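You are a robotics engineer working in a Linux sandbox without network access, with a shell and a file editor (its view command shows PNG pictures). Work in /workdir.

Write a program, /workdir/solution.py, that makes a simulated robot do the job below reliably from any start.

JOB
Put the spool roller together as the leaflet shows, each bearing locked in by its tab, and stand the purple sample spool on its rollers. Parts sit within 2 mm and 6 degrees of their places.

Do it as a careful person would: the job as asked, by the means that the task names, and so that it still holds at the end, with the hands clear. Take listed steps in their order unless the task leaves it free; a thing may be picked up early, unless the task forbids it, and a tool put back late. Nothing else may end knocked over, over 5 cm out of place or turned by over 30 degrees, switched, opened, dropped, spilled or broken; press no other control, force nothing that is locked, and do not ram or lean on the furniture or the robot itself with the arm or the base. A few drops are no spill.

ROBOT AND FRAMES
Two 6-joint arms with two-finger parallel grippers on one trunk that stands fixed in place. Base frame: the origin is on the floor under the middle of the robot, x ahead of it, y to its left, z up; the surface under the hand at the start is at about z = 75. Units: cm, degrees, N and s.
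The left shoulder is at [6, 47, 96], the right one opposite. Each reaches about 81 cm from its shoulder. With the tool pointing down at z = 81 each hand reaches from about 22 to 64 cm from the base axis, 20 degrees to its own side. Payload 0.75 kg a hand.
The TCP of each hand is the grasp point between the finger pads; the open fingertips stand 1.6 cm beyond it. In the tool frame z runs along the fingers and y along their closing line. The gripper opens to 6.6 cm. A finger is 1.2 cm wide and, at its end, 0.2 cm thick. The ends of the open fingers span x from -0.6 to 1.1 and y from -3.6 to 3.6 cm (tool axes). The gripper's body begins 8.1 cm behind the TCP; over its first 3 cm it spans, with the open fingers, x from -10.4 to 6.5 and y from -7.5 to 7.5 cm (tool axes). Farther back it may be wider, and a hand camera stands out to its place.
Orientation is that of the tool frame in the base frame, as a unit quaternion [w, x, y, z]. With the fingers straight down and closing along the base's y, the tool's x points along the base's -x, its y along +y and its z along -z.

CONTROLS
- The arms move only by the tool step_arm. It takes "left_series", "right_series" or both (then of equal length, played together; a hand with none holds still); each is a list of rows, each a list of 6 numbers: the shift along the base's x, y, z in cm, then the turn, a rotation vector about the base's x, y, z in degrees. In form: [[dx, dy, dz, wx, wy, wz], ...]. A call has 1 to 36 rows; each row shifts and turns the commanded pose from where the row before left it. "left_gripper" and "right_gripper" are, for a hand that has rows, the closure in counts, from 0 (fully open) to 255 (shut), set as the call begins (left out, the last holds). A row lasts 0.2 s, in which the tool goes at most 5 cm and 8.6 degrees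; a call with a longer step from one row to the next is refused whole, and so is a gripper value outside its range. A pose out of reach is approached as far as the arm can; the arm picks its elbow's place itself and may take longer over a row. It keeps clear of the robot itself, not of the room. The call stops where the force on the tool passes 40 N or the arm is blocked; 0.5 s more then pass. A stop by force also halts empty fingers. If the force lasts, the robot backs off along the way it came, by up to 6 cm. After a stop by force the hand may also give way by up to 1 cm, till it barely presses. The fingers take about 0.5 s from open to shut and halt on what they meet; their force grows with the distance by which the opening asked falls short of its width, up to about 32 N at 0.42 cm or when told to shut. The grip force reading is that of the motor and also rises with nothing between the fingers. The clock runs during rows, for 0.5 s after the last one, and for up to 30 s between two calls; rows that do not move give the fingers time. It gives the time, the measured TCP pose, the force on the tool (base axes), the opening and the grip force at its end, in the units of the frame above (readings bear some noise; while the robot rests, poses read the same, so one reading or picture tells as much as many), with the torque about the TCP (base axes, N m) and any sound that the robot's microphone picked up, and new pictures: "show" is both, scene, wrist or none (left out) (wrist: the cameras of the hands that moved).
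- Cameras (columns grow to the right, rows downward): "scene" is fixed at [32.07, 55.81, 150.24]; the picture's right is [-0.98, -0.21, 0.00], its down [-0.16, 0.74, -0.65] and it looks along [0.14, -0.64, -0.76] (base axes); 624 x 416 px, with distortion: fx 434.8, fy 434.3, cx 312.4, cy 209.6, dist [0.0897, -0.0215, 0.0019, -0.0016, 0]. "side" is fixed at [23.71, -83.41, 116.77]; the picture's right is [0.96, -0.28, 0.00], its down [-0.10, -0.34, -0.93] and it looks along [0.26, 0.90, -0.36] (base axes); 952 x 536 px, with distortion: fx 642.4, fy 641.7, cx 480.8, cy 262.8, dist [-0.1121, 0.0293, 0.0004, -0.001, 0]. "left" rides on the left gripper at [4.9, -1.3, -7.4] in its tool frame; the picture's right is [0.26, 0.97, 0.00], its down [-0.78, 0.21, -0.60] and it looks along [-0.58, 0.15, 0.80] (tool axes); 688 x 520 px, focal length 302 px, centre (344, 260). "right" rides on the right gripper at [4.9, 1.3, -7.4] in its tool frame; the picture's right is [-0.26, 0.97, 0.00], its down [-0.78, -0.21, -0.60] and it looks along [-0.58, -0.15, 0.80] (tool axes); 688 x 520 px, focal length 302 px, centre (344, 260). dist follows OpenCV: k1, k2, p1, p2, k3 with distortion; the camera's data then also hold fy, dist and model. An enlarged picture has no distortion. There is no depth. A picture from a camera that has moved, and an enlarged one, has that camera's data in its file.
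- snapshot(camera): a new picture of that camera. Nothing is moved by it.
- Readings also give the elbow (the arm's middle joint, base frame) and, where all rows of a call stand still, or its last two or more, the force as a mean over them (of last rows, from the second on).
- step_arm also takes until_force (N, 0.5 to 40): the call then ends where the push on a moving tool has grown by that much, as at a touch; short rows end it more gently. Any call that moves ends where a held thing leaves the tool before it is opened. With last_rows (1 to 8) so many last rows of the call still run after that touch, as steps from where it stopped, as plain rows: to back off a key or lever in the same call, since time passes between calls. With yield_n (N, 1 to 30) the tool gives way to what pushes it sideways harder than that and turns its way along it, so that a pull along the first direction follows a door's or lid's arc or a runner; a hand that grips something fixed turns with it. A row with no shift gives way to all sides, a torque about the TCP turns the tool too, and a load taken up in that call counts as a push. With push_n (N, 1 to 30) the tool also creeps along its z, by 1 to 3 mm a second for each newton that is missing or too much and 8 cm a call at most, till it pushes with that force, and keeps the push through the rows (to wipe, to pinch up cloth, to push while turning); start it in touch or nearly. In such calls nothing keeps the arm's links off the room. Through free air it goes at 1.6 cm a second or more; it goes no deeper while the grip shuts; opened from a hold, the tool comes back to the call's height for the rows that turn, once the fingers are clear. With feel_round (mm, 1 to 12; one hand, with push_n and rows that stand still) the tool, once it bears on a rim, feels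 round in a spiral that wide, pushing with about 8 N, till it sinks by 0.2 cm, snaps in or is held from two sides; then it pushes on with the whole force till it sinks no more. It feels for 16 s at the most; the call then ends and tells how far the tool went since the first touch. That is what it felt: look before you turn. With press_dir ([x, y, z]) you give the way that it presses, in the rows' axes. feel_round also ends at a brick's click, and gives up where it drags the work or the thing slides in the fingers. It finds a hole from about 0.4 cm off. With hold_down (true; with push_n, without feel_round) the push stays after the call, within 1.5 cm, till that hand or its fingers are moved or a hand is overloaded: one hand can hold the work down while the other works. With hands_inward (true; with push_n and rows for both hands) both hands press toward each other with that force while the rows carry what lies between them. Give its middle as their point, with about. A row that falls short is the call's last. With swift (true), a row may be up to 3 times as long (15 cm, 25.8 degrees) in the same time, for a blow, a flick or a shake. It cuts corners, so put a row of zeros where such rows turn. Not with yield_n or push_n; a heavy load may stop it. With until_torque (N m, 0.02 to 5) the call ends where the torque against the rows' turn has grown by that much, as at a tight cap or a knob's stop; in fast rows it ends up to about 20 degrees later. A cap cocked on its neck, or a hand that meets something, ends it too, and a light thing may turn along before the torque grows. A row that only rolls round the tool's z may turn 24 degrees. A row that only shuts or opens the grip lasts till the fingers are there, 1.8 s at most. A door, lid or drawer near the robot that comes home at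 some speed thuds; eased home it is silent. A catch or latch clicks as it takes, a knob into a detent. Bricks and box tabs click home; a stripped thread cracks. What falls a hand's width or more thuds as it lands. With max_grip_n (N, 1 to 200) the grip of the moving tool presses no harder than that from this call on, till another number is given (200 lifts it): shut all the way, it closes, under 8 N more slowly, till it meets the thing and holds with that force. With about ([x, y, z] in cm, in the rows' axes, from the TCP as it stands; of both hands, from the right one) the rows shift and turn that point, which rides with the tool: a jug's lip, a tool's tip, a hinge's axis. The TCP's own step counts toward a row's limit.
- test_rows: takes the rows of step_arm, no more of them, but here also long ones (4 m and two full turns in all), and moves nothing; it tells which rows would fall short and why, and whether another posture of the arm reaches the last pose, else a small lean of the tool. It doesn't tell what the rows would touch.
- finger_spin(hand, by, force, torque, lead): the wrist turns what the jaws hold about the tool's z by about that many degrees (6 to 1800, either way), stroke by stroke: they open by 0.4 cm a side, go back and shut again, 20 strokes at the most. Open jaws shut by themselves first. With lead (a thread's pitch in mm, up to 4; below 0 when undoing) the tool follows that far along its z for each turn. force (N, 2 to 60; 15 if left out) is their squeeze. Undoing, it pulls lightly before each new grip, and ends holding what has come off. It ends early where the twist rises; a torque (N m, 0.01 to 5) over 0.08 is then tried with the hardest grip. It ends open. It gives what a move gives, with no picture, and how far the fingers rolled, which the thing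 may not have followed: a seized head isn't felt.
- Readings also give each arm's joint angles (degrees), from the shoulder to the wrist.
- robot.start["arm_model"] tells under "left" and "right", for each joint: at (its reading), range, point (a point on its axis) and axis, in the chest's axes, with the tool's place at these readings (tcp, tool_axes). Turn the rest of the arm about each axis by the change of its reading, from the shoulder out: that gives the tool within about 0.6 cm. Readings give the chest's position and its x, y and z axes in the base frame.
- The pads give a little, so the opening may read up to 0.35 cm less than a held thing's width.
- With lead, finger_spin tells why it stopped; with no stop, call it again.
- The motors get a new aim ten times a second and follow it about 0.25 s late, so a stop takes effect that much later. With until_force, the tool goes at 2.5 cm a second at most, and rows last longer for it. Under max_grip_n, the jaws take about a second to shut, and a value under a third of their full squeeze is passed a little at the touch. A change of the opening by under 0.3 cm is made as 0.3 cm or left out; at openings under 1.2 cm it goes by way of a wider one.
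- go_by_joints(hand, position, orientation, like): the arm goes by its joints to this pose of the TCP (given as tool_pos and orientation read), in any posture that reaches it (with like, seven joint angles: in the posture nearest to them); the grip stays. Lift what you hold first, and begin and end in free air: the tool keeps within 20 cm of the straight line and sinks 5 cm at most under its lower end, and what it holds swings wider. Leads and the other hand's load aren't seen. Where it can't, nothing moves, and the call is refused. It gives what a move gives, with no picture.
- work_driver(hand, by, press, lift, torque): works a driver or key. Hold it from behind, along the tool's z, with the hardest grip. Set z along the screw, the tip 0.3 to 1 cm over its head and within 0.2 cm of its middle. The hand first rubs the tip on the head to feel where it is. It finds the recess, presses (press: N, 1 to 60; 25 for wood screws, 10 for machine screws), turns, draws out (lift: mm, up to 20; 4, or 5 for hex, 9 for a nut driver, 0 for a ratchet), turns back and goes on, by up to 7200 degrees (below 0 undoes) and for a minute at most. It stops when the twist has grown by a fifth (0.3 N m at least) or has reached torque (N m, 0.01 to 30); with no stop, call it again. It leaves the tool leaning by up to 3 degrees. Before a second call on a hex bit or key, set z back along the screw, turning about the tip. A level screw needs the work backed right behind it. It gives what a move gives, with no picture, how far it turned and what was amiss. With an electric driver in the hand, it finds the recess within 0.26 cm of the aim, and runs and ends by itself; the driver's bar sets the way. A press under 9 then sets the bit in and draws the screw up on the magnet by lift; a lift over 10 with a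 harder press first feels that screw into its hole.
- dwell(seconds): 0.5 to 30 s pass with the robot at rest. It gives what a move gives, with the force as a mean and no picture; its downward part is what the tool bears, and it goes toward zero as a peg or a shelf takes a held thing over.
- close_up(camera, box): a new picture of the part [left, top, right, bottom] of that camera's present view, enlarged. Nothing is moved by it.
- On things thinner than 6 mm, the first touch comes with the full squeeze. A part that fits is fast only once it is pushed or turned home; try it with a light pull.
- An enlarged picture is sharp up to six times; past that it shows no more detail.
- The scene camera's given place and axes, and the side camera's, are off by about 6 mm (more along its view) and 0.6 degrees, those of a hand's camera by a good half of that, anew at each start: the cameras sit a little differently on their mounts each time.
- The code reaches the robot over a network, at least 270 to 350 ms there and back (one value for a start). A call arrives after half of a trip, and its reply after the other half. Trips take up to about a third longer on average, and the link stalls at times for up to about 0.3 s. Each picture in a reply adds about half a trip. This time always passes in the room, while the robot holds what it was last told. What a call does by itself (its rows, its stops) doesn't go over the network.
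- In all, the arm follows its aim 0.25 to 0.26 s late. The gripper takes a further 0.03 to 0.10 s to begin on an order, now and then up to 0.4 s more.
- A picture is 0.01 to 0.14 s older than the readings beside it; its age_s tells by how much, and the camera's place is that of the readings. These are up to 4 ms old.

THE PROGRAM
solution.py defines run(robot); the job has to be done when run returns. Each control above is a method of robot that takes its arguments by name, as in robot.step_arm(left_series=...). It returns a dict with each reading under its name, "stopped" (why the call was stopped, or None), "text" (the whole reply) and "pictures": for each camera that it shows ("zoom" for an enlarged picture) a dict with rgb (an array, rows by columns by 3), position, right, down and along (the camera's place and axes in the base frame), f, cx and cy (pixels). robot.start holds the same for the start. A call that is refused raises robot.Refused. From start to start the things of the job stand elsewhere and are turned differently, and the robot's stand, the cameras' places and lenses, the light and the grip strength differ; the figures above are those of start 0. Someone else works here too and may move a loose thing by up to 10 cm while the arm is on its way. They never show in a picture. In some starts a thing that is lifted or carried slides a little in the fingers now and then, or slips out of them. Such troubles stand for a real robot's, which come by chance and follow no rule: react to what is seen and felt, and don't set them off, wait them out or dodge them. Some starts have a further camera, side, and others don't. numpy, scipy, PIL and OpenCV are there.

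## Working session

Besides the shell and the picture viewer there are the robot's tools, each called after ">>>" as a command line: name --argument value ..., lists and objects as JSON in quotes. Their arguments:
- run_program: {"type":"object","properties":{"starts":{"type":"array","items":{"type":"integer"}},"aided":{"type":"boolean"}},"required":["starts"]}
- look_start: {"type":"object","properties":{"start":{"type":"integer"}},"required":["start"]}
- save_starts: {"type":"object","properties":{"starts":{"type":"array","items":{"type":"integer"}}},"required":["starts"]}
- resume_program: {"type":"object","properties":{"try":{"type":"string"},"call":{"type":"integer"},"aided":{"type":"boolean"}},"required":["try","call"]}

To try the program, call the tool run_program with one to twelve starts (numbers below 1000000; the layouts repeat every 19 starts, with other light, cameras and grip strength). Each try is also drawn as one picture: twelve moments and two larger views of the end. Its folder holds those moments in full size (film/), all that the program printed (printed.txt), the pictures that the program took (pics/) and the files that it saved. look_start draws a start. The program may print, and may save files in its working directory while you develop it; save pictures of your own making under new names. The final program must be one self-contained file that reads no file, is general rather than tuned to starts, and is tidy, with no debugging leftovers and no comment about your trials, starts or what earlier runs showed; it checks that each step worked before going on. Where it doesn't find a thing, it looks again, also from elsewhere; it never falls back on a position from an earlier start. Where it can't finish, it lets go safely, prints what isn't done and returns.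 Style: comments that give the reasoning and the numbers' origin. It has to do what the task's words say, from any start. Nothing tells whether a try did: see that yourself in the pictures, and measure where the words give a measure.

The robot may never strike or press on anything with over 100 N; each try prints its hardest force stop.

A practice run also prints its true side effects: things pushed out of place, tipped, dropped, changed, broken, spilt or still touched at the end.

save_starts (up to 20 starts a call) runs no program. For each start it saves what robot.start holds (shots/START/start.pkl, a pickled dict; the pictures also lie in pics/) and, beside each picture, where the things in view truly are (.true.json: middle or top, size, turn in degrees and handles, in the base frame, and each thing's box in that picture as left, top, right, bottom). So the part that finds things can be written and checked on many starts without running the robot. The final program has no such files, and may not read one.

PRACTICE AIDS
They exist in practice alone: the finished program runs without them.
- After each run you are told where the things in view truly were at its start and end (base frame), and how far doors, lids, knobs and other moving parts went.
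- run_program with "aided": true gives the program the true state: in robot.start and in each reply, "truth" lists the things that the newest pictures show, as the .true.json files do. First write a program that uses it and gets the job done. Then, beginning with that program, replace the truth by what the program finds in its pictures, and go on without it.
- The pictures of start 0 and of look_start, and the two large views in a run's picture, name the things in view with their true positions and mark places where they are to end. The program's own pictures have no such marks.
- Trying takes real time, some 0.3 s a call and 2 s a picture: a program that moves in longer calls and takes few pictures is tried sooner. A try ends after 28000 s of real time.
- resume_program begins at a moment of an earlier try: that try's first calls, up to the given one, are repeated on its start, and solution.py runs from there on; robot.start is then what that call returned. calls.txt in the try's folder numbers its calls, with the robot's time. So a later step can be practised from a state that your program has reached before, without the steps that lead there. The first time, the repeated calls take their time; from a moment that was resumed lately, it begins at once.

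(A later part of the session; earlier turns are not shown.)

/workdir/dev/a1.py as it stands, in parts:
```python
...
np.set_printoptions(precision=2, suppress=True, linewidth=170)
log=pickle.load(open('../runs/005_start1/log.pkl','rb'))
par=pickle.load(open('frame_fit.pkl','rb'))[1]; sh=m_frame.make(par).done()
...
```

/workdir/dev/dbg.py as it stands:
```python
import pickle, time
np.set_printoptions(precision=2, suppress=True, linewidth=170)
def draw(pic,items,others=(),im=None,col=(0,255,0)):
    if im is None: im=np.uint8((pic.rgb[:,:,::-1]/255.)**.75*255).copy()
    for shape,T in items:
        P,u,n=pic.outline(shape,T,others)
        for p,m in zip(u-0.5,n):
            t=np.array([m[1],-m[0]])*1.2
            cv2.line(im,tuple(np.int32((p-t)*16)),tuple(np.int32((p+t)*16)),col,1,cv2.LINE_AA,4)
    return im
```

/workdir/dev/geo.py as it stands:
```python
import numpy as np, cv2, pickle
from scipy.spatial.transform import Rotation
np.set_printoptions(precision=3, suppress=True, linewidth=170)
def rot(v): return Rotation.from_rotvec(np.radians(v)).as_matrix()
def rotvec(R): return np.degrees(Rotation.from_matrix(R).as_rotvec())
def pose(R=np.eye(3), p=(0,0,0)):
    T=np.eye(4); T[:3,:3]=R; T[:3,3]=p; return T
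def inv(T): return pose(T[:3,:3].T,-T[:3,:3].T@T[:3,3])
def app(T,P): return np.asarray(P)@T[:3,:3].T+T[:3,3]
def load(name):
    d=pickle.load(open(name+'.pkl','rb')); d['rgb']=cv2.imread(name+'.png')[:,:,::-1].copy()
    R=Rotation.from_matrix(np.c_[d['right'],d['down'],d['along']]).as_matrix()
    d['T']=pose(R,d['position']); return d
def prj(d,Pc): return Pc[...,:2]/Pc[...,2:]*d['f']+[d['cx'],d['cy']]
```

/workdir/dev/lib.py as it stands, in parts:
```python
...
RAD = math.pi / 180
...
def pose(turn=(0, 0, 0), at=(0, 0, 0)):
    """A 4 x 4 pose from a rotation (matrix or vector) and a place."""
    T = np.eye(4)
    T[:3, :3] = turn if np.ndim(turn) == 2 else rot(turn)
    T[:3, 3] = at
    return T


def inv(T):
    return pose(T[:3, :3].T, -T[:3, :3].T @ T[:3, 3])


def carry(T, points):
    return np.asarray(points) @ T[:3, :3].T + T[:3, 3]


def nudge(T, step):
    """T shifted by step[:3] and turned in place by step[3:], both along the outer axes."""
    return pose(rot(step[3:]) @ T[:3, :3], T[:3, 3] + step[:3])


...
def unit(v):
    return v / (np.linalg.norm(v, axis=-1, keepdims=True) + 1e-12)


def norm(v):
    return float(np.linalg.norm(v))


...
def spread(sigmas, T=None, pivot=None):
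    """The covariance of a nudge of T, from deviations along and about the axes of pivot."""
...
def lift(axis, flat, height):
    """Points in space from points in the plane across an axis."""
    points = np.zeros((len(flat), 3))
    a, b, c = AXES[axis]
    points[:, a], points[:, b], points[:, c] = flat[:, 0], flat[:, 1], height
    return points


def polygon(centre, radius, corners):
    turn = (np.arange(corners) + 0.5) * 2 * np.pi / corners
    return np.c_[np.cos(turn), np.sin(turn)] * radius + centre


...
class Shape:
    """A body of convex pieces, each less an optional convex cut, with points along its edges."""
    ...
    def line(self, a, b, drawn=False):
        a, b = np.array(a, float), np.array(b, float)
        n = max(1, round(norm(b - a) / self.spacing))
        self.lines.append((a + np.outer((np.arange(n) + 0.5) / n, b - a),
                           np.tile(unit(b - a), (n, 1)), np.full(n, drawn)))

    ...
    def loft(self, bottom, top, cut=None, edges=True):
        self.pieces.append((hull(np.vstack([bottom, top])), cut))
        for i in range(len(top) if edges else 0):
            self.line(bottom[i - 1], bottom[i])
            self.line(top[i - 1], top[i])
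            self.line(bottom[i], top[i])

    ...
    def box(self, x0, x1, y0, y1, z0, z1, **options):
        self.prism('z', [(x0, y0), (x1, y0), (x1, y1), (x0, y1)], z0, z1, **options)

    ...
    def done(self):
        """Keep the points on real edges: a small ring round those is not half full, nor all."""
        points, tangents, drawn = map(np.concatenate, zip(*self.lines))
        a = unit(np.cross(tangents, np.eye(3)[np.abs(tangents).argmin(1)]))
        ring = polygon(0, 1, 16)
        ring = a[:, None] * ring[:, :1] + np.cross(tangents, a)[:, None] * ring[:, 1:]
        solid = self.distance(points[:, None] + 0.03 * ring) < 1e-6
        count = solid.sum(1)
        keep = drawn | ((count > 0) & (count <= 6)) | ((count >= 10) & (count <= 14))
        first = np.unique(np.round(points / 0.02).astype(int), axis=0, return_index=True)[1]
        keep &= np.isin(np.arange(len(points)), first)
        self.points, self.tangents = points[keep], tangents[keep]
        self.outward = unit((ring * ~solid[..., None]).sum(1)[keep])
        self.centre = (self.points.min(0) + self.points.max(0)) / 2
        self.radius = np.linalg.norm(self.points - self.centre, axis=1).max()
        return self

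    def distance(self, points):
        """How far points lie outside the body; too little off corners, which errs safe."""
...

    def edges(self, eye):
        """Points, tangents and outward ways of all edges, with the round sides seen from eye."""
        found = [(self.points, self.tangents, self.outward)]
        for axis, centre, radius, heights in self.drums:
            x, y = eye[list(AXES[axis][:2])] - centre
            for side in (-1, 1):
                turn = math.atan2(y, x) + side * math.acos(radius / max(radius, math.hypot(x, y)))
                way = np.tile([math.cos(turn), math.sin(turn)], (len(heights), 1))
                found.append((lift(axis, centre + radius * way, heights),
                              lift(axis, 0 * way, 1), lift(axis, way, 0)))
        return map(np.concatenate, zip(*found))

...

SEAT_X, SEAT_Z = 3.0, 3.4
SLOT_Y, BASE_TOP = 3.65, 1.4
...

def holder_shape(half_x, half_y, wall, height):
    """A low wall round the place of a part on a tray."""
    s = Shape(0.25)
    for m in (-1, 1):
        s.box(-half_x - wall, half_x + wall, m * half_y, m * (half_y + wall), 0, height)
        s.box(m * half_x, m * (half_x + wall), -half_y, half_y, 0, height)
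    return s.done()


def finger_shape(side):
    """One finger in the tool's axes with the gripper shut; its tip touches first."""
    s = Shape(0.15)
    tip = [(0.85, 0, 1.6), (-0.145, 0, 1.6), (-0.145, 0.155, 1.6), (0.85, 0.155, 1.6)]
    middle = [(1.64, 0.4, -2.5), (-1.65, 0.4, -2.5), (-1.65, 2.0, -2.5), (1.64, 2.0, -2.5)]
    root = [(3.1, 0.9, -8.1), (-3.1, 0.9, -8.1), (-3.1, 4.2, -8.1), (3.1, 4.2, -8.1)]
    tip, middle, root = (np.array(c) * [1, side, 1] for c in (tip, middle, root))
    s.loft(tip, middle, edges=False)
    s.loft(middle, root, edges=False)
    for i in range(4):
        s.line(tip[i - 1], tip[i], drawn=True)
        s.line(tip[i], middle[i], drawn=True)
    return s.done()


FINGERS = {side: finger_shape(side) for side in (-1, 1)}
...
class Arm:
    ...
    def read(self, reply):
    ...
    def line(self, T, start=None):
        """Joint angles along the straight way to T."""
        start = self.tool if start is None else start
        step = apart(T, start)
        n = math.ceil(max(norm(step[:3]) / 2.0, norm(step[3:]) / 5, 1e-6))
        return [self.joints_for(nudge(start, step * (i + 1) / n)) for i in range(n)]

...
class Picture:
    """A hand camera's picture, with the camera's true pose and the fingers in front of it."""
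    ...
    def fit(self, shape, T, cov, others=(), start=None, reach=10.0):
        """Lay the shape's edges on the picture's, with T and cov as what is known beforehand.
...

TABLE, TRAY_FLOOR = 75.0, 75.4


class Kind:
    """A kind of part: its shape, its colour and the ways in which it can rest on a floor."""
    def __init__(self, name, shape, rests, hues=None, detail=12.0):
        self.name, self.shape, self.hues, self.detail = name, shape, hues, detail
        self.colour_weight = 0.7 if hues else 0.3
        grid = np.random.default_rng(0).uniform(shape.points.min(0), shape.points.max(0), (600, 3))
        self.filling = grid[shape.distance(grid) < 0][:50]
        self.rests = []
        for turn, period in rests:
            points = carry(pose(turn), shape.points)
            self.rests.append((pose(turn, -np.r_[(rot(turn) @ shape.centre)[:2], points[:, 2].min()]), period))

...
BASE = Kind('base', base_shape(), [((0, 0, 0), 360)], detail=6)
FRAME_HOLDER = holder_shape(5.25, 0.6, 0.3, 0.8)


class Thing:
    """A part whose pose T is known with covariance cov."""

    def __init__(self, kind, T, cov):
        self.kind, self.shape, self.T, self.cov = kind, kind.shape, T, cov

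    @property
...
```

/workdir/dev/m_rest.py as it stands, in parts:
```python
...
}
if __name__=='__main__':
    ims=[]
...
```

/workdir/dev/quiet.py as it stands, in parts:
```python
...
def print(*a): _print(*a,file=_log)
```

View /tmp/m.png

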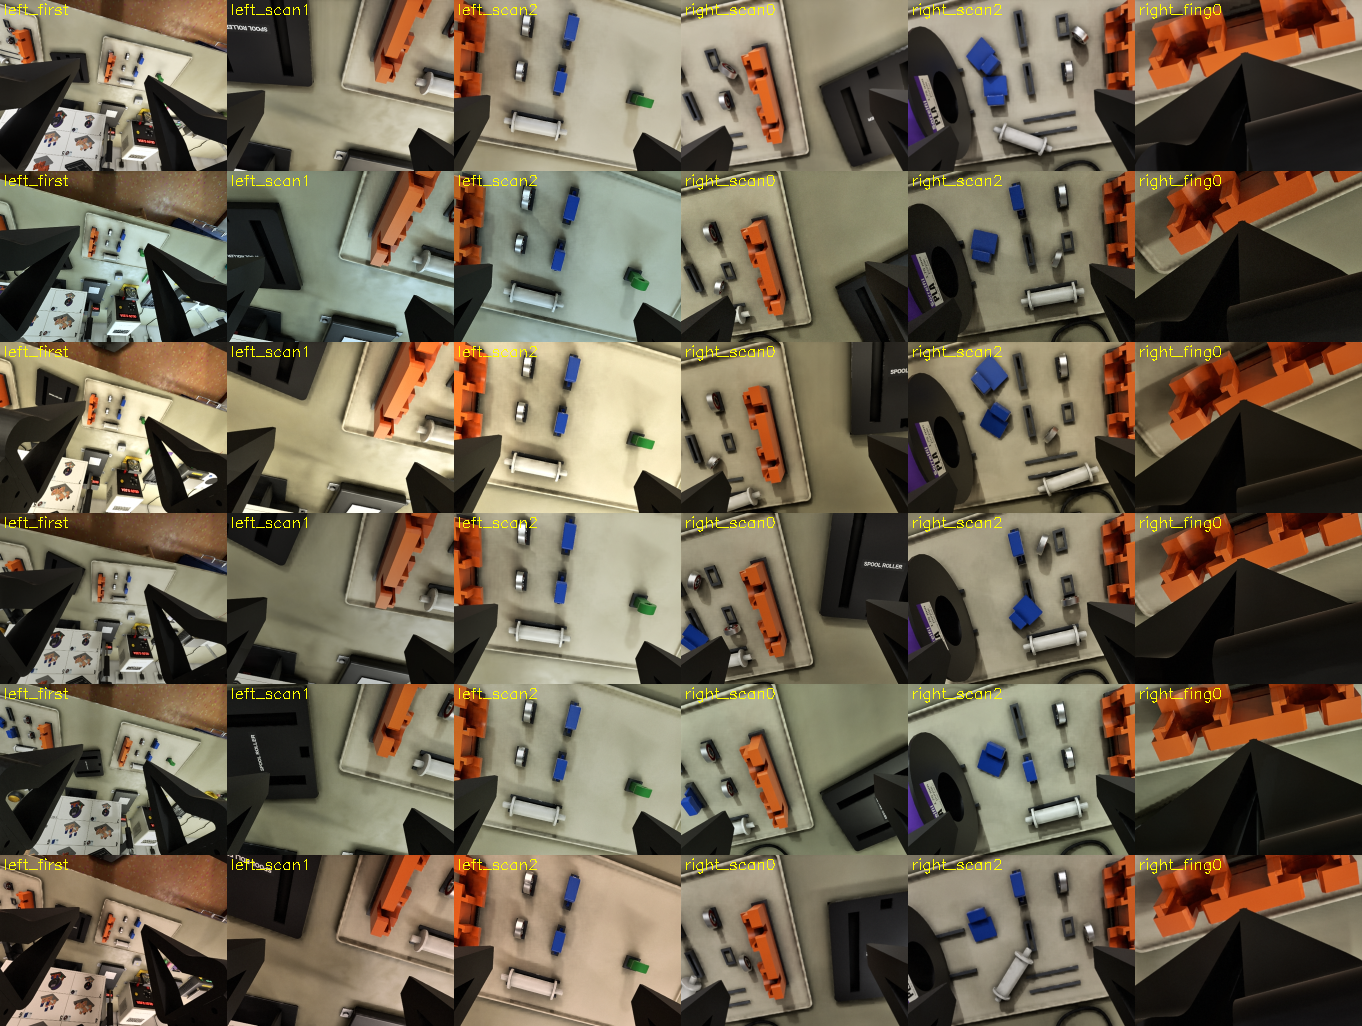

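```bash
cd /workdir/dev; cat > t2.py <<'EOF'
exec(open('lib.py').read()); exec(open('dbg.py').read())
import glob
def loadpic(name):
    d=pickle.load(open(name+'.pkl','rb')); d['rgb']=cv2.imread(name+'.png')[:,:,::-1].copy()
    return Picture(d,d['camera'],[(s,d['tool']@pose(at=(0,k*d['gap']/2,0))) for k,s in FINGERS.items()]),d
def pair(gap):
    s=Shape(0.15)
    for side in (-1,1):
        tip = [(0.85, 0, 1.6), (-0.145, 0, 1.6), (-0.145, 0.155, 1.6), (0.85, 0.155, 1.6)]
        middle = [(1.64, 0.4, -2.5), (-1.65, 0.4, -2.5), (-1.65, 2.0, -2.5), (1.64, 2.0, -2.5)]
        tip,middle=((np.array(c)+[0,gap/2,0])*[1,side,1] for c in (tip,middle))
        s.loft(tip,middle,edges=False)
        for i in range(4): s.line(tip[i-1],tip[i],True); s.line(tip[i],tip[i]+(middle[i]-tip[i])*.7,True)
    return s.done()
if __name__=='__main__':
  ims=[]; D=[]
  for r in sorted(glob.glob('../runs/00[78]_*')):
    log,errs,marks,views,drawn=pickle.load(open(r+'/log.pkl','rb'))
    for k,h in enumerate(('left','right')):
        M=nudge(drawn[k],errs[k][12:]); s=f'{r[-7:]} {h:5} {errs[k][12:]}'; row=[]
        for gap in (6.6,3.0,0):
            pic,d=loadpic(f'{r}/{h}_fing{gap}'); pic.camera=drawn[k]; sh=pair(max(0,d['gap']))
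            cov=spread([.25,.25,.3,.4,.4,.4],np.eye(4),pose(at=drawn[k][:3,3]))
            T=None
            for reach in (20,8): T,info,share=pic.fit(sh,np.eye(4),cov,start=T,reach=reach)
            e=carry(M@inv(drawn[k])@T,(.35,0,1.6))-(.35,0,1.6); row.append(e)
            s+=f' | {d["gap"]} {share:.2f} {e}'
            if len(ims)<6 and h=='right': ims.append(cv2.resize(draw(pic,[(sh,T)]),None,fx=.65,fy=.65,interpolation=cv2.INTER_AREA))
        D.append(np.r_[np.ravel(row),k]); print(s[:14],s[s.index('|'):])
  D=np.array(D)
  for k in (0,1): print(D[k::2].mean(0),'\n',D[k::2].std(0))
  cv2.imwrite('/tmp/m.png',np.vstack([np.hstack(ims[:3]),np.hstack(ims[3:])]))
EOF
python3 t2.py; cat > t3.py <<'EOF'
exec(open('lib.py').read()); exec(open('dbg.py').read())
import glob
for r in sorted(glob.glob('../runs/00[78]_*'))[:7]:
    log=pickle.load(open(r+'/log.pkl','rb'))[0]
    for h in ('left','right'):
        S=np.array([l[3] for l in log if l[0]==h]); print(r[-7:],h,S.mean(0),S.std(0))
EOF
python3 t3.py
```

```text
_start9 left   | 6.6 0.97 [-0.06 -0.01  0.08] | 2.99 0.93 [-0.06 -0.    0.09] | 0.0 0.49 [ 0.03 -0.03 -0.27]
_start9 right  | 6.6 0.97 [ 0.09  0.05 -0.01] | 2.99 0.99 [0.08 0.05 0.01] | 0.0 0.45 [ 0.07 -0.08  0.07]
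start19 left   | 6.61 1.00 [ 0.01  0.   -0.06] | 3.01 0.98 [-0.02  0.01  0.02] | 0.0 0.47 [-0.13  0.17  0.28]
start19 right  | 6.61 0.97 [-0.16  0.03 -0.01] | 3.01 0.94 [-0.19  0.02  0.05] | 0.0 0.49 [-0.02 -0.03 -0.34]
start20 left   | 6.6 0.92 [ 0.01  0.02 -0.02] | 3.0 0.34 [ 0.17 -0.54 -0.  ] | 0.0 0.44 [-0.11 -0.09  0.27]
start20 right  | 6.6 0.67 [ 0.34 -0.27 -1.05] | 3.0 0.31 [ 0.05 -0.41  0.16] | 0.0 0.31 [ 0.09 -0.33 -0.05]
start21 left   | 6.6 0.98 [-0.05 -0.04  0.06] | 3.01 0.98 [-0.09 -0.03  0.14] | 0.0 0.54 [-0.18  0.11  0.36]
start21 right  | 6.6 0.96 [-0.    0.13 -0.03] | 3.01 0.53 [ 0.48  0.4  -0.6 ] | 0.0 0.82 [ 0.24  0.21 -0.7 ]
start22 left   | 6.59 0.98 [-0.02  0.04  0.07] | 3.01 0.88 [-0.05  0.06  0.17] | 0.0 0.50 [-0.23  0.23  0.57]
start22 right  | 6.59 0.71 [ 0.18  0.18 -0.74] | 3.01 0.29 [ 0.5   0.15 -0.45] | 0.0 0.43 [ 0.08  0.02 -0.34]
start23 left   | 6.59 0.67 [ 0.24 -0.27 -0.58] | 3.0 0.95 [-0.    0.05  0.15] | 0.0 0.48 [ 0.16 -0.   -0.35]
start23 right  | 6.59 0.94 [-0.14 -0.04 -0.1 ] | 3.0 0.91 [-0.17 -0.04 -0.05] | 0.0 0.39 [ 0.03 -0.41 -0.01]
start25 left   | 6.61 1.00 [0.01 0.02 0.09] | 3.01 0.96 [-0.02  0.03  0.16] | 0.0 0.48 [ 0.26 -0.05 -0.61]
start25 right  | 6.61 0.99 [-0.08  0.07 -0.03] | 3.01 0.99 [-0.12  0.07  0.05] | 0.0 0.54 [-0.29 -0.09  0.43]
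start26 left   | 6.6 0.98 [-0.06 -0.01  0.06] | 2.99 0.88 [-0.06 -0.01  0.08] | 0.0 0.45 [-0.03  0.09  0.02]
start26 right  | 6.6 0.98 [ 0.14 -0.03  0.02] | 2.99 0.96 [ 0.13 -0.03  0.04] | 0.0 0.26 [-0.12  0.24 -0.07]
start27 left   | 6.61 0.71 [ 0.22 -0.34 -0.55] | 3.01 0.35 [ 0.46 -0.08 -0.06] | 0.0 0.44 [ 0.18 -0.22 -0.25]
start27 right  | 6.61 0.97 [-0.1   0.07  0.05] | 3.01 1.00 [-0.12  0.06  0.11] | 0.0 0.75 [-0.07  0.07 -0.15]
start29 left   | 6.59 0.99 [-0.02 -0.03  0.12] | 3.0 0.94 [-0.04 -0.02  0.18] | 0.0 0.49 [ 0.05 -0.05 -0.18]
start29 right  | 6.59 0.98 [ 0.07  0.1  -0.07] | 3.0 1.00 [ 0.03  0.1  -0.  ] | 0.0 0.55 [-0.22 -0.09  0.57]
start30 left   | 6.6 0.67 [ 0.28 -0.27 -0.58] | 3.0 0.99 [-0.02  0.01  0.07] | 0.0 0.55 [ 0.09 -0.02 -0.3 ]
start30 right  | 6.6 0.97 [ 0.02  0.19 -0.1 ] | 3.0 0.97 [ 0.    0.19 -0.05] | 0.0 0.57 [-0.09  0.05  0.16]
start31 left   | 6.59 0.67 [ 0.51  0.22 -1.04] | 3.0 0.60 [ 0.71  0.06 -1.45] | 0.0 0.30 [ 0.44  0.24 -0.5 ]
start31 right  | 6.59 0.97 [-0.05  0.07 -0.04] | 3.0 0.96 [-0.07  0.07  0.03] | 0.0 0.59 [-0.15  0.05  0.07]
start32 left   | 6.59 0.98 [-0.04 -0.01  0.  ] | 2.99 0.92 [-0.06 -0.01  0.04] | 0.0 0.57 [-0.03 -0.02 -0.17]
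start32 right  | 6.59 0.94 [ 0.07 -0.05 -0.08] | 2.99 0.94 [ 0.06 -0.05 -0.06] | 0.0 0.51 [ 0.01 -0.07 -0.1 ]
[ 0.08 -0.05 -0.18  0.07 -0.04 -0.03  0.04  0.03 -0.09  0.  ] 
 [0.17 0.15 0.36 0.23 0.15 0.41 0.18 0.13 0.35 0.  ]
[ 0.03  0.04 -0.17  0.05  0.04 -0.06 -0.03 -0.03 -0.03  1.  ] 
 [0.14 0.12 0.32 0.21 0.17 0.21 0.14 0.18 0.32 0.  ]
_start9 left [ 0.05 -1.03 -0.41  0.07 -0.03  0.02] [0.11 0.2  0.29 0.1  0.22 0.29]
_start9 right [-0.07 -0.93 -0.47  0.09  0.06 -0.08] [0.09 0.34 0.28 0.18 0.31 0.31]
start19 left [-0.04 -1.07 -0.75  0.05  0.1  -0.07] [0.16 0.26 0.2  0.13 0.21 0.22]
start19 right [ 0.06 -1.04 -0.67  0.02  0.09  0.01] [0.13 0.19 0.27 0.18 0.17 0.27]
start20 left [ 0.04 -1.23 -0.32  0.08  0.02 -0.02] [0.15 0.28 0.28 0.15 0.21 0.31]
start20 right [ 0.03 -1.29 -0.47  0.03 -0.08 -0.12] [0.12 0.21 0.33 0.15 0.24 0.27]
start21 left [ 0.1  -1.15 -0.73 -0.01  0.02  0.13] [0.17 0.29 0.39 0.21 0.27 0.23]
start21 right [-0.01 -1.24 -0.39  0.08 -0.13 -0.06] [0.19 0.28 0.33 0.27 0.28 0.39]
start22 left [-0.03 -0.89 -0.59  0.15  0.04 -0.06] [0.07 0.23 0.22 0.29 0.16 0.41]
start22 right [ 0.02 -0.79 -0.55  0.05  0.09 -0.03] [0.09 0.29 0.17 0.14 0.11 0.31]
start23 left [ 0.03 -1.22 -0.64 -0.04  0.07  0.03] [0.14 0.27 0.4  0.19 0.3  0.32]
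start23 right [ 0.05 -1.19 -0.4   0.06 -0.04  0.04] [0.1  0.28 0.3  0.27 0.16 0.29]
start25 left [-0.03 -1.13 -0.64  0.03  0.04 -0.01] [0.1  0.37 0.61 0.16 0.39 0.27]
start25 right [ 0.08 -1.08 -0.55  0.02  0.06  0.05] [0.13 0.31 0.34 0.13 0.25 0.31]
```

View /tmp/m.png

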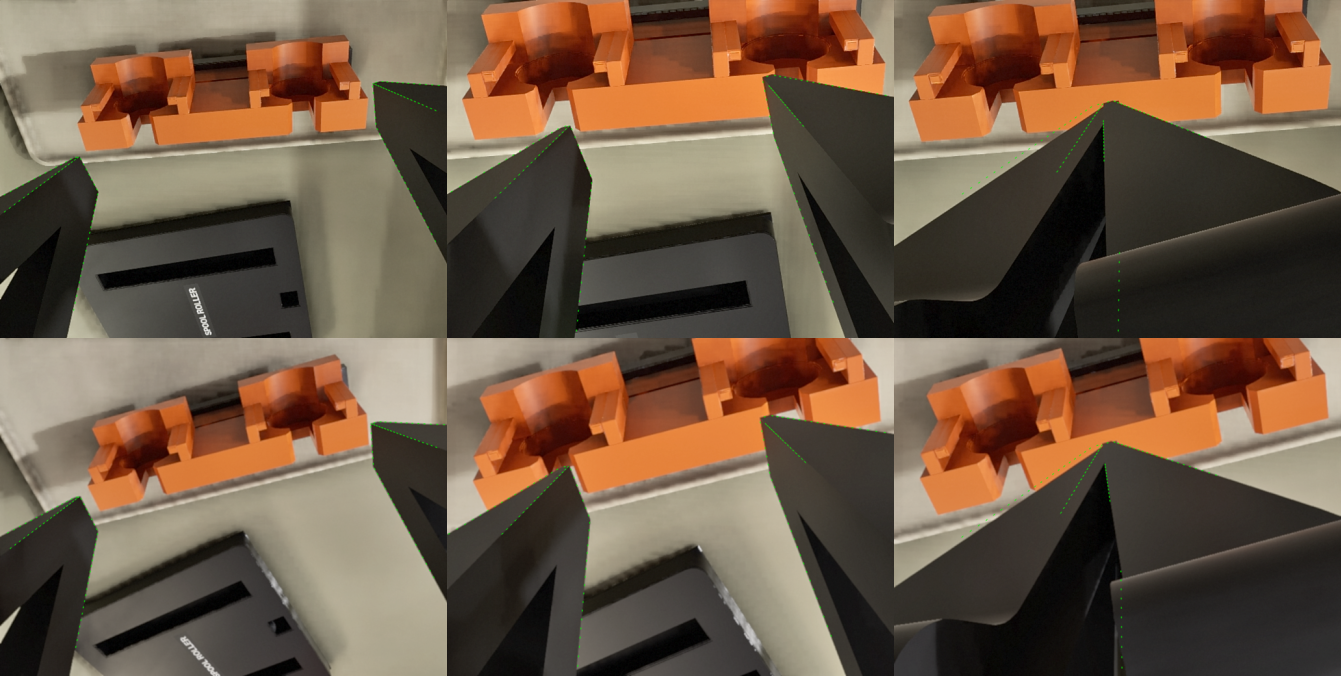

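```bash
cd /workdir/dev; cat > t4.py <<'EOF'
exec(open('lib.py').read()); exec(open('dbg.py').read())
import geo
def qT(r,h):
    w,*v=r[h+'_orientation']; return pose(unit(np.array(v))*2*math.atan2(norm(v),w)/RAD,r[h+'_tool_pos'])
s=Shape(0.5)
s.box(-3.6,3.6,-7.5,7.5,-12.5,-8.1); s.box(-10.4,0,-2.8,2.8,-14.5,-8.1); s.box(0,6.5,-3,3,-12,-6.8); s.box(-4,4,-4,4,-24,-12); s.done()
ims=[]
for n in ('h0','h1','h2','h3'):
    d=geo.load('../runs/004_start5/'+n); r=d['read']
    who=min(('left','right'),key=lambda h:-norm(np.array(r[h+'_tool_pos'])-d['position'])); T=qT(r,who)
    pic=Picture(d,d['T'],[]); im=draw(pic,[(s,T)],col=(0,0,255)); ims.append(im)
cv2.imwrite('/tmp/m.png',np.vstack([np.hstack(ims[:2]),np.hstack(ims[2:])]))
EOF
python3 t4.py
```

```text
(no output)
```

View /tmp/m.png

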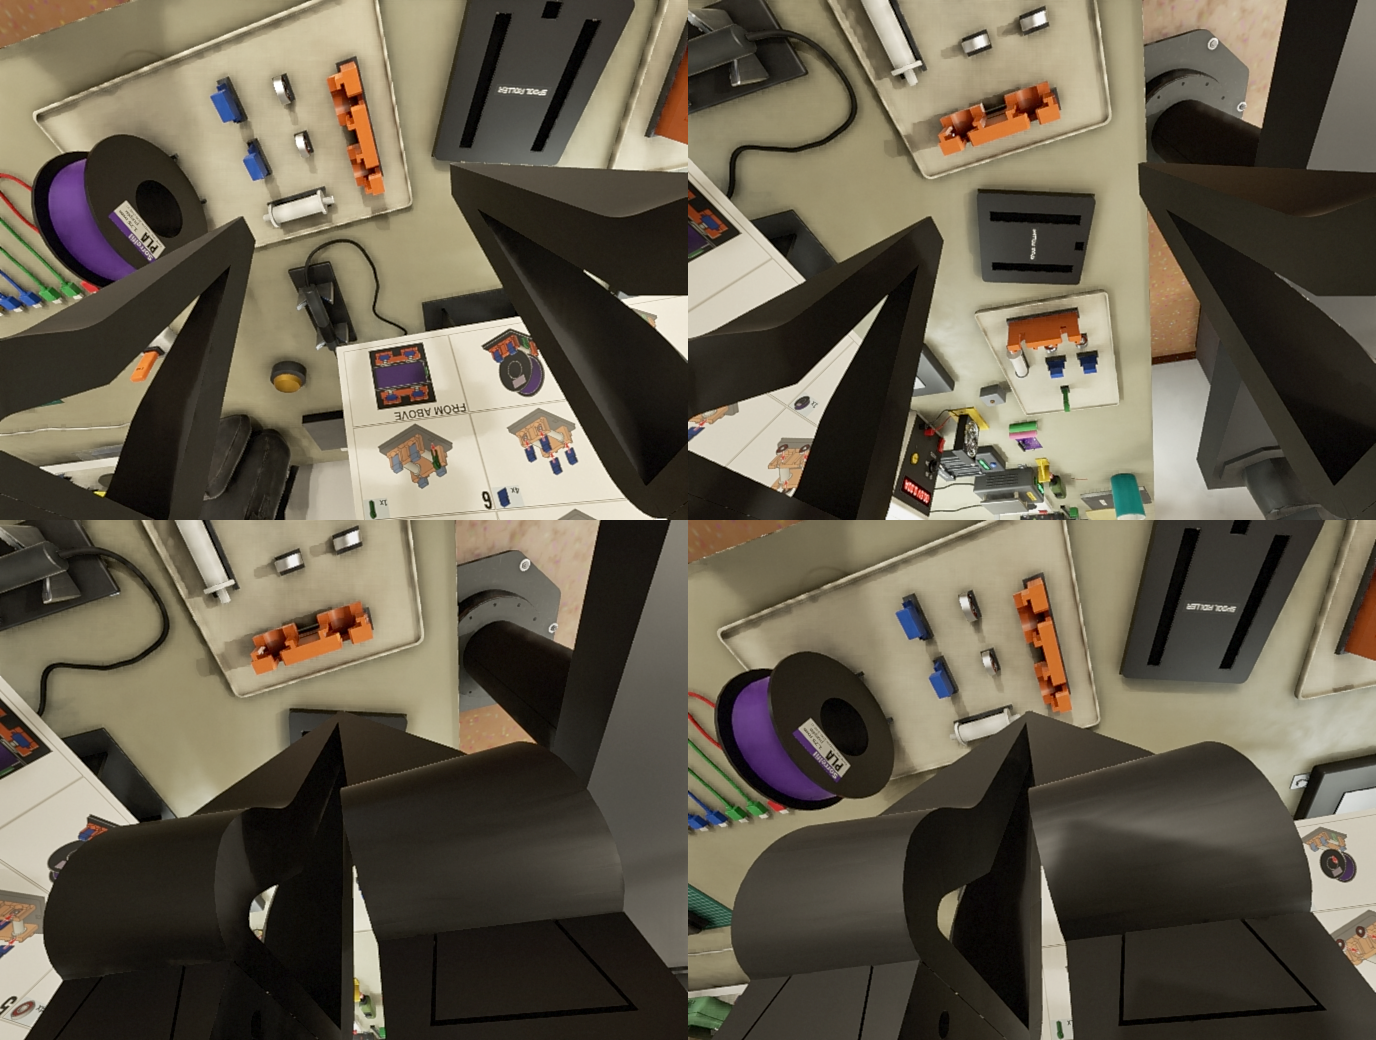

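```bash
cd /workdir/dev/src
python3 - <<'EOF'
s=open('20_shapes.py').read()
a=s.index('def finger_shape')
s=s[:a]+'''# Cross-sections of a finger in the tool's axes, from the tip back: z, x from and to, y from and to.
# Its inner face leans, so the tip touches first.
FINGER = [(1.6, -0.145, 0.85, 0, 0.155), (-2.5, -1.65, 1.64, 0.4, 2.0),
          (-3.6, -3.0, 3.0, 0.5, 3.4), (-8.1, -3.1, 3.1, 0.9, 4.2)]


def finger_sections(side, gap=0.0):
    return [np.array([(x1, y0, z), (x0, y0, z), (x0, y1, z), (x1, y1, z)]) * [1, side, 1] + [0, side * gap / 2, 0]
            for z, x0, x1, y0, y1 in FINGER]


def finger_shape(side):
    s = Shape(0.2)
    sections = finger_sections(side)
    s.loft(*sections[:2])
    s.spacing = 1.0
    s.loft(np.vstack(sections[1:3]), sections[3], edges=False)
    for i, k in itertools.product(range(4), (2, 3)):
        s.line(sections[k][i], sections[k][i - 1], drawn=True)
        s.line(sections[k][i], sections[k - 1][i], drawn=True)
    return s.done()


def fingertips_shape(gap):
    """The ends of both fingers, whose straight edges show where the camera sits."""
    s = Shape(0.15)
    for side in (-1, 1):
        tip, middle = finger_sections(side, gap)[:2]
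        s.loft(tip, middle, edges=False)
        for i in range(4):
            s.line(tip[i - 1], tip[i], drawn=True)
            s.line(tip[i], tip[i] + 0.7 * (middle[i] - tip[i]), drawn=True)
    return s.done()


def palm_shape():
    """The gripper's body, its camera and the wrist."""
    s = Shape(1.5)
    s.box(-10.4, 6.5, -7.5, 7.5, -14, -8.1)
    s.box(3.5, 6.5, -3, 3, -8.1, -6.8)
    s.box(-4.5, 4.5, -4.5, 4.5, -24, -14)
    return s.done()


def tray_shape():
    s = holder_shape(9.6, 16.1, 0.4, 0.9)
    s.box(-10, 10, -16.5, 16.5, -0.4, 0, edges=False)
    return s


FINGERS = {side: finger_shape(side) for side in (-1, 1)}
PALM = palm_shape()

'''
s=s.replace('''def holder_shape(half_x, half_y, wall, height):''','''def rails_shape(inner, outer, half_length, height):
    """Two low rails along y, on which a round part lies."""
    s = Shape(0.25)
    for m in (-1, 1):
        s.box(m * inner, m * outer, -half_length, half_length, 0, height)
    return s.done()


def holder_shape(half_x, half_y, wall, height):''')
s=s.replace('''        self.points, self.tangents = points[keep], tangents[keep]
''','''        self.points, self.tangents = points[keep], tangents[keep]
''')
s=s.replace('''        self.centre = (self.points.min(0) + self.points.max(0)) / 2
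        self.radius = np.linalg.norm(self.points - self.centre, axis=1).max()
''','''        self.skin = np.vstack([self.points] + [
            lift(axis, polygon(centre, radius, 12), height)
            for axis, centre, radius, heights in self.drums for height in heights[::4]])
        self.low, self.high = self.skin.min(0), self.skin.max(0)
        self.centre = (self.low + self.high) / 2
        self.radius = np.linalg.norm(self.skin - self.centre, axis=1).max()
''')
s=s.replace('''    def edges(self, eye):''','''    def nearest(self, points, far):
        """The least distance of these points, if it is under far."""
        near = points[((points > self.low - far) & (points < self.high + far)).all(1)]
        return min(far, self.distance(near).min()) if len(near) else far

    def edges(self, eye):''')
s=s.replace('''SEAT_X, SEAT_Z''','''def clearance(bodies, others, far=1.0):
    """The least gap between two lists of (shape, pose) and to the table, if it is under far."""
    for shape, T in bodies:
        middle = carry(T, shape.centre)
        if middle[2] - shape.radius < TABLE + far:
            far = min(far, (shape.skin @ T[2, :3]).min() + T[2, 3] - TABLE)
        for other, U in others:
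            if far > 0 and norm(carry(U, other.centre) - middle) < shape.radius + other.radius + far:
                between = inv(U) @ T
                far = other.nearest(carry(between, shape.skin), far)
                far = shape.nearest(carry(inv(between), other.skin), far)
    return far


TABLE, TRAY_FLOOR = 75.0, 75.4
SEAT_X, SEAT_Z''',1)
open('20_shapes.py','w').write(s)
s=open('50_kinds.py').read()
s=s.replace("TABLE, TRAY_FLOOR = 75.0, 75.4\n\n\n","")
s=s.replace("shape.points.min(0), shape.points.max(0)","shape.low, shape.high").replace("carry(pose(turn), shape.points)","carry(pose(turn), shape.skin)")
s=s.replace('''FRAME_HOLDER = holder_shape(5.25, 0.6, 0.3, 0.8)
''','''FRAME_HOLDER = holder_shape(5.25, 0.6, 0.3, 0.8)
TRAY = tray_shape()
# What is fixed on a tray: (shape, x, y), from the holder of its frame, with y toward the tray's middle.
FIXTURES = [(FRAME_HOLDER, 0, 0), (TRAY, 0, 12.97), (rails_shape(0.85, 1.25, 3.5, 0.25), 6.2, 8.97)]
FIXTURES += [(holder_shape(0.8, 0.37, 0.3, 0.35), x, 5.97) for x in (0, -5)]
FIXTURES += [(holder_shape(1.53, 0.18, 0.3, 0.8), x, 10.77) for x in (0, -5.5)]
GUIDE_HOLDER = (holder_shape(0.57, 0.68, 0.28, 0.67), 0, 20.97)
SPOOL_RAILS = (rails_shape(2.0, 2.5, 3.0, 0.4), 0, 21.77)
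''')
open('50_kinds.py','w').write(s)
EOF
cd ..; cat src/*.py > lib.py; cat > t5.py <<'EOF'
exec(open('t2.py').read().split("if __name__")[0])
ims=[]
for r,n in (('008_start32','left_scan2'),('008_start32','right_scan2'),('008_start23','right_scan2'),('008_start32','right_scan3')):
    log,errs,marks,views,drawn=pickle.load(open(f'../runs/{r}/log.pkl','rb')); h=n.split('_')[0]; side=1 if h=='left' else -1
    pic,d=loadpic(f'../runs/{r}/{n}'); W=marks[h]
    fx=[(s,W@pose(at=(x*side,y,0))) for s,x,y in FIXTURES+[GUIDE_HOLDER if side>0 else SPOOL_RAILS]]
    ims.append(draw(pic,fx,pic.fingers,col=(0,0,255)))
    for s,T in fx[1:]:
        T2,info,sh=pic.fit(s,T,spread([.3,.3,.01,.01,.01,.3]),pic.fingers,reach=4)
        if sh>.3: print(r,n,carry(inv(W),T[:3,3])[:2],carry(inv(W),T2[:3,3])[:2],round(sh,2))
cv2.imwrite('/tmp/m.png',np.vstack([np.hstack(ims[:2]),np.hstack(ims[2:])]))
EOF
python3 t5.py
```

```text
008_start32 left_scan2 [ 0.   12.97] [-0.03 12.9 ] 0.78
008_start32 left_scan2 [6.2  8.97] [6.17 9.02] 0.82
008_start32 left_scan2 [0.   5.97] [-0.03  6.03] 0.75
008_start32 left_scan2 [-5.    5.97] [-5.04  6.03] 0.69
008_start32 left_scan2 [ 0.   10.77] [-0.04 10.78] 0.54
008_start32 left_scan2 [-5.5  10.77] [-5.54 10.8 ] 0.46
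008_start32 left_scan2 [ 0.   20.97] [-0.02 21.04] 0.87
008_start32 right_scan2 [ 0.   12.97] [ 0.08 13.18] 0.77
008_start32 right_scan2 [-6.2   8.97] [-6.23  9.04] 0.95
008_start32 right_scan2 [0.   5.97] [-0.04  6.05] 0.99
008_start32 right_scan2 [5.   5.97] [5.04 6.05] 0.72
008_start32 right_scan2 [ 0.   10.77] [-0.04 10.85] 0.92
008_start32 right_scan2 [ 5.5  10.77] [ 5.5  10.86] 0.56
008_start32 right_scan2 [ 0.   21.77] [-0.13 21.84] 0.43
008_start23 right_scan2 [ 0.   12.97] [ 0.08 13.07] 0.7
008_start23 right_scan2 [-6.2   8.97] [-6.22  9.02] 0.95
008_start23 right_scan2 [0.   5.97] [-0.03  6.02] 1.0
008_start23 right_scan2 [5.   5.97] [5.09 6.01] 0.67
008_start23 right_scan2 [ 0.   10.77] [-0.02 10.81] 0.95
008_start23 right_scan2 [ 5.5  10.77] [ 5.49 10.81] 0.97
008_start23 right_scan2 [ 0.   21.77] [-0.13 21.87] 0.45
008_start32 right_scan3 [ 0.   12.97] [ 0.11 12.88] 0.4
008_start32 right_scan3 [ 0.   10.77] [-0.02 10.79] 0.83
008_start32 right_scan3 [ 5.5  10.77] [ 5.5  10.81] 0.75
008_start32 right_scan3 [ 0.   21.77] [-0.11 21.85] 0.41
```

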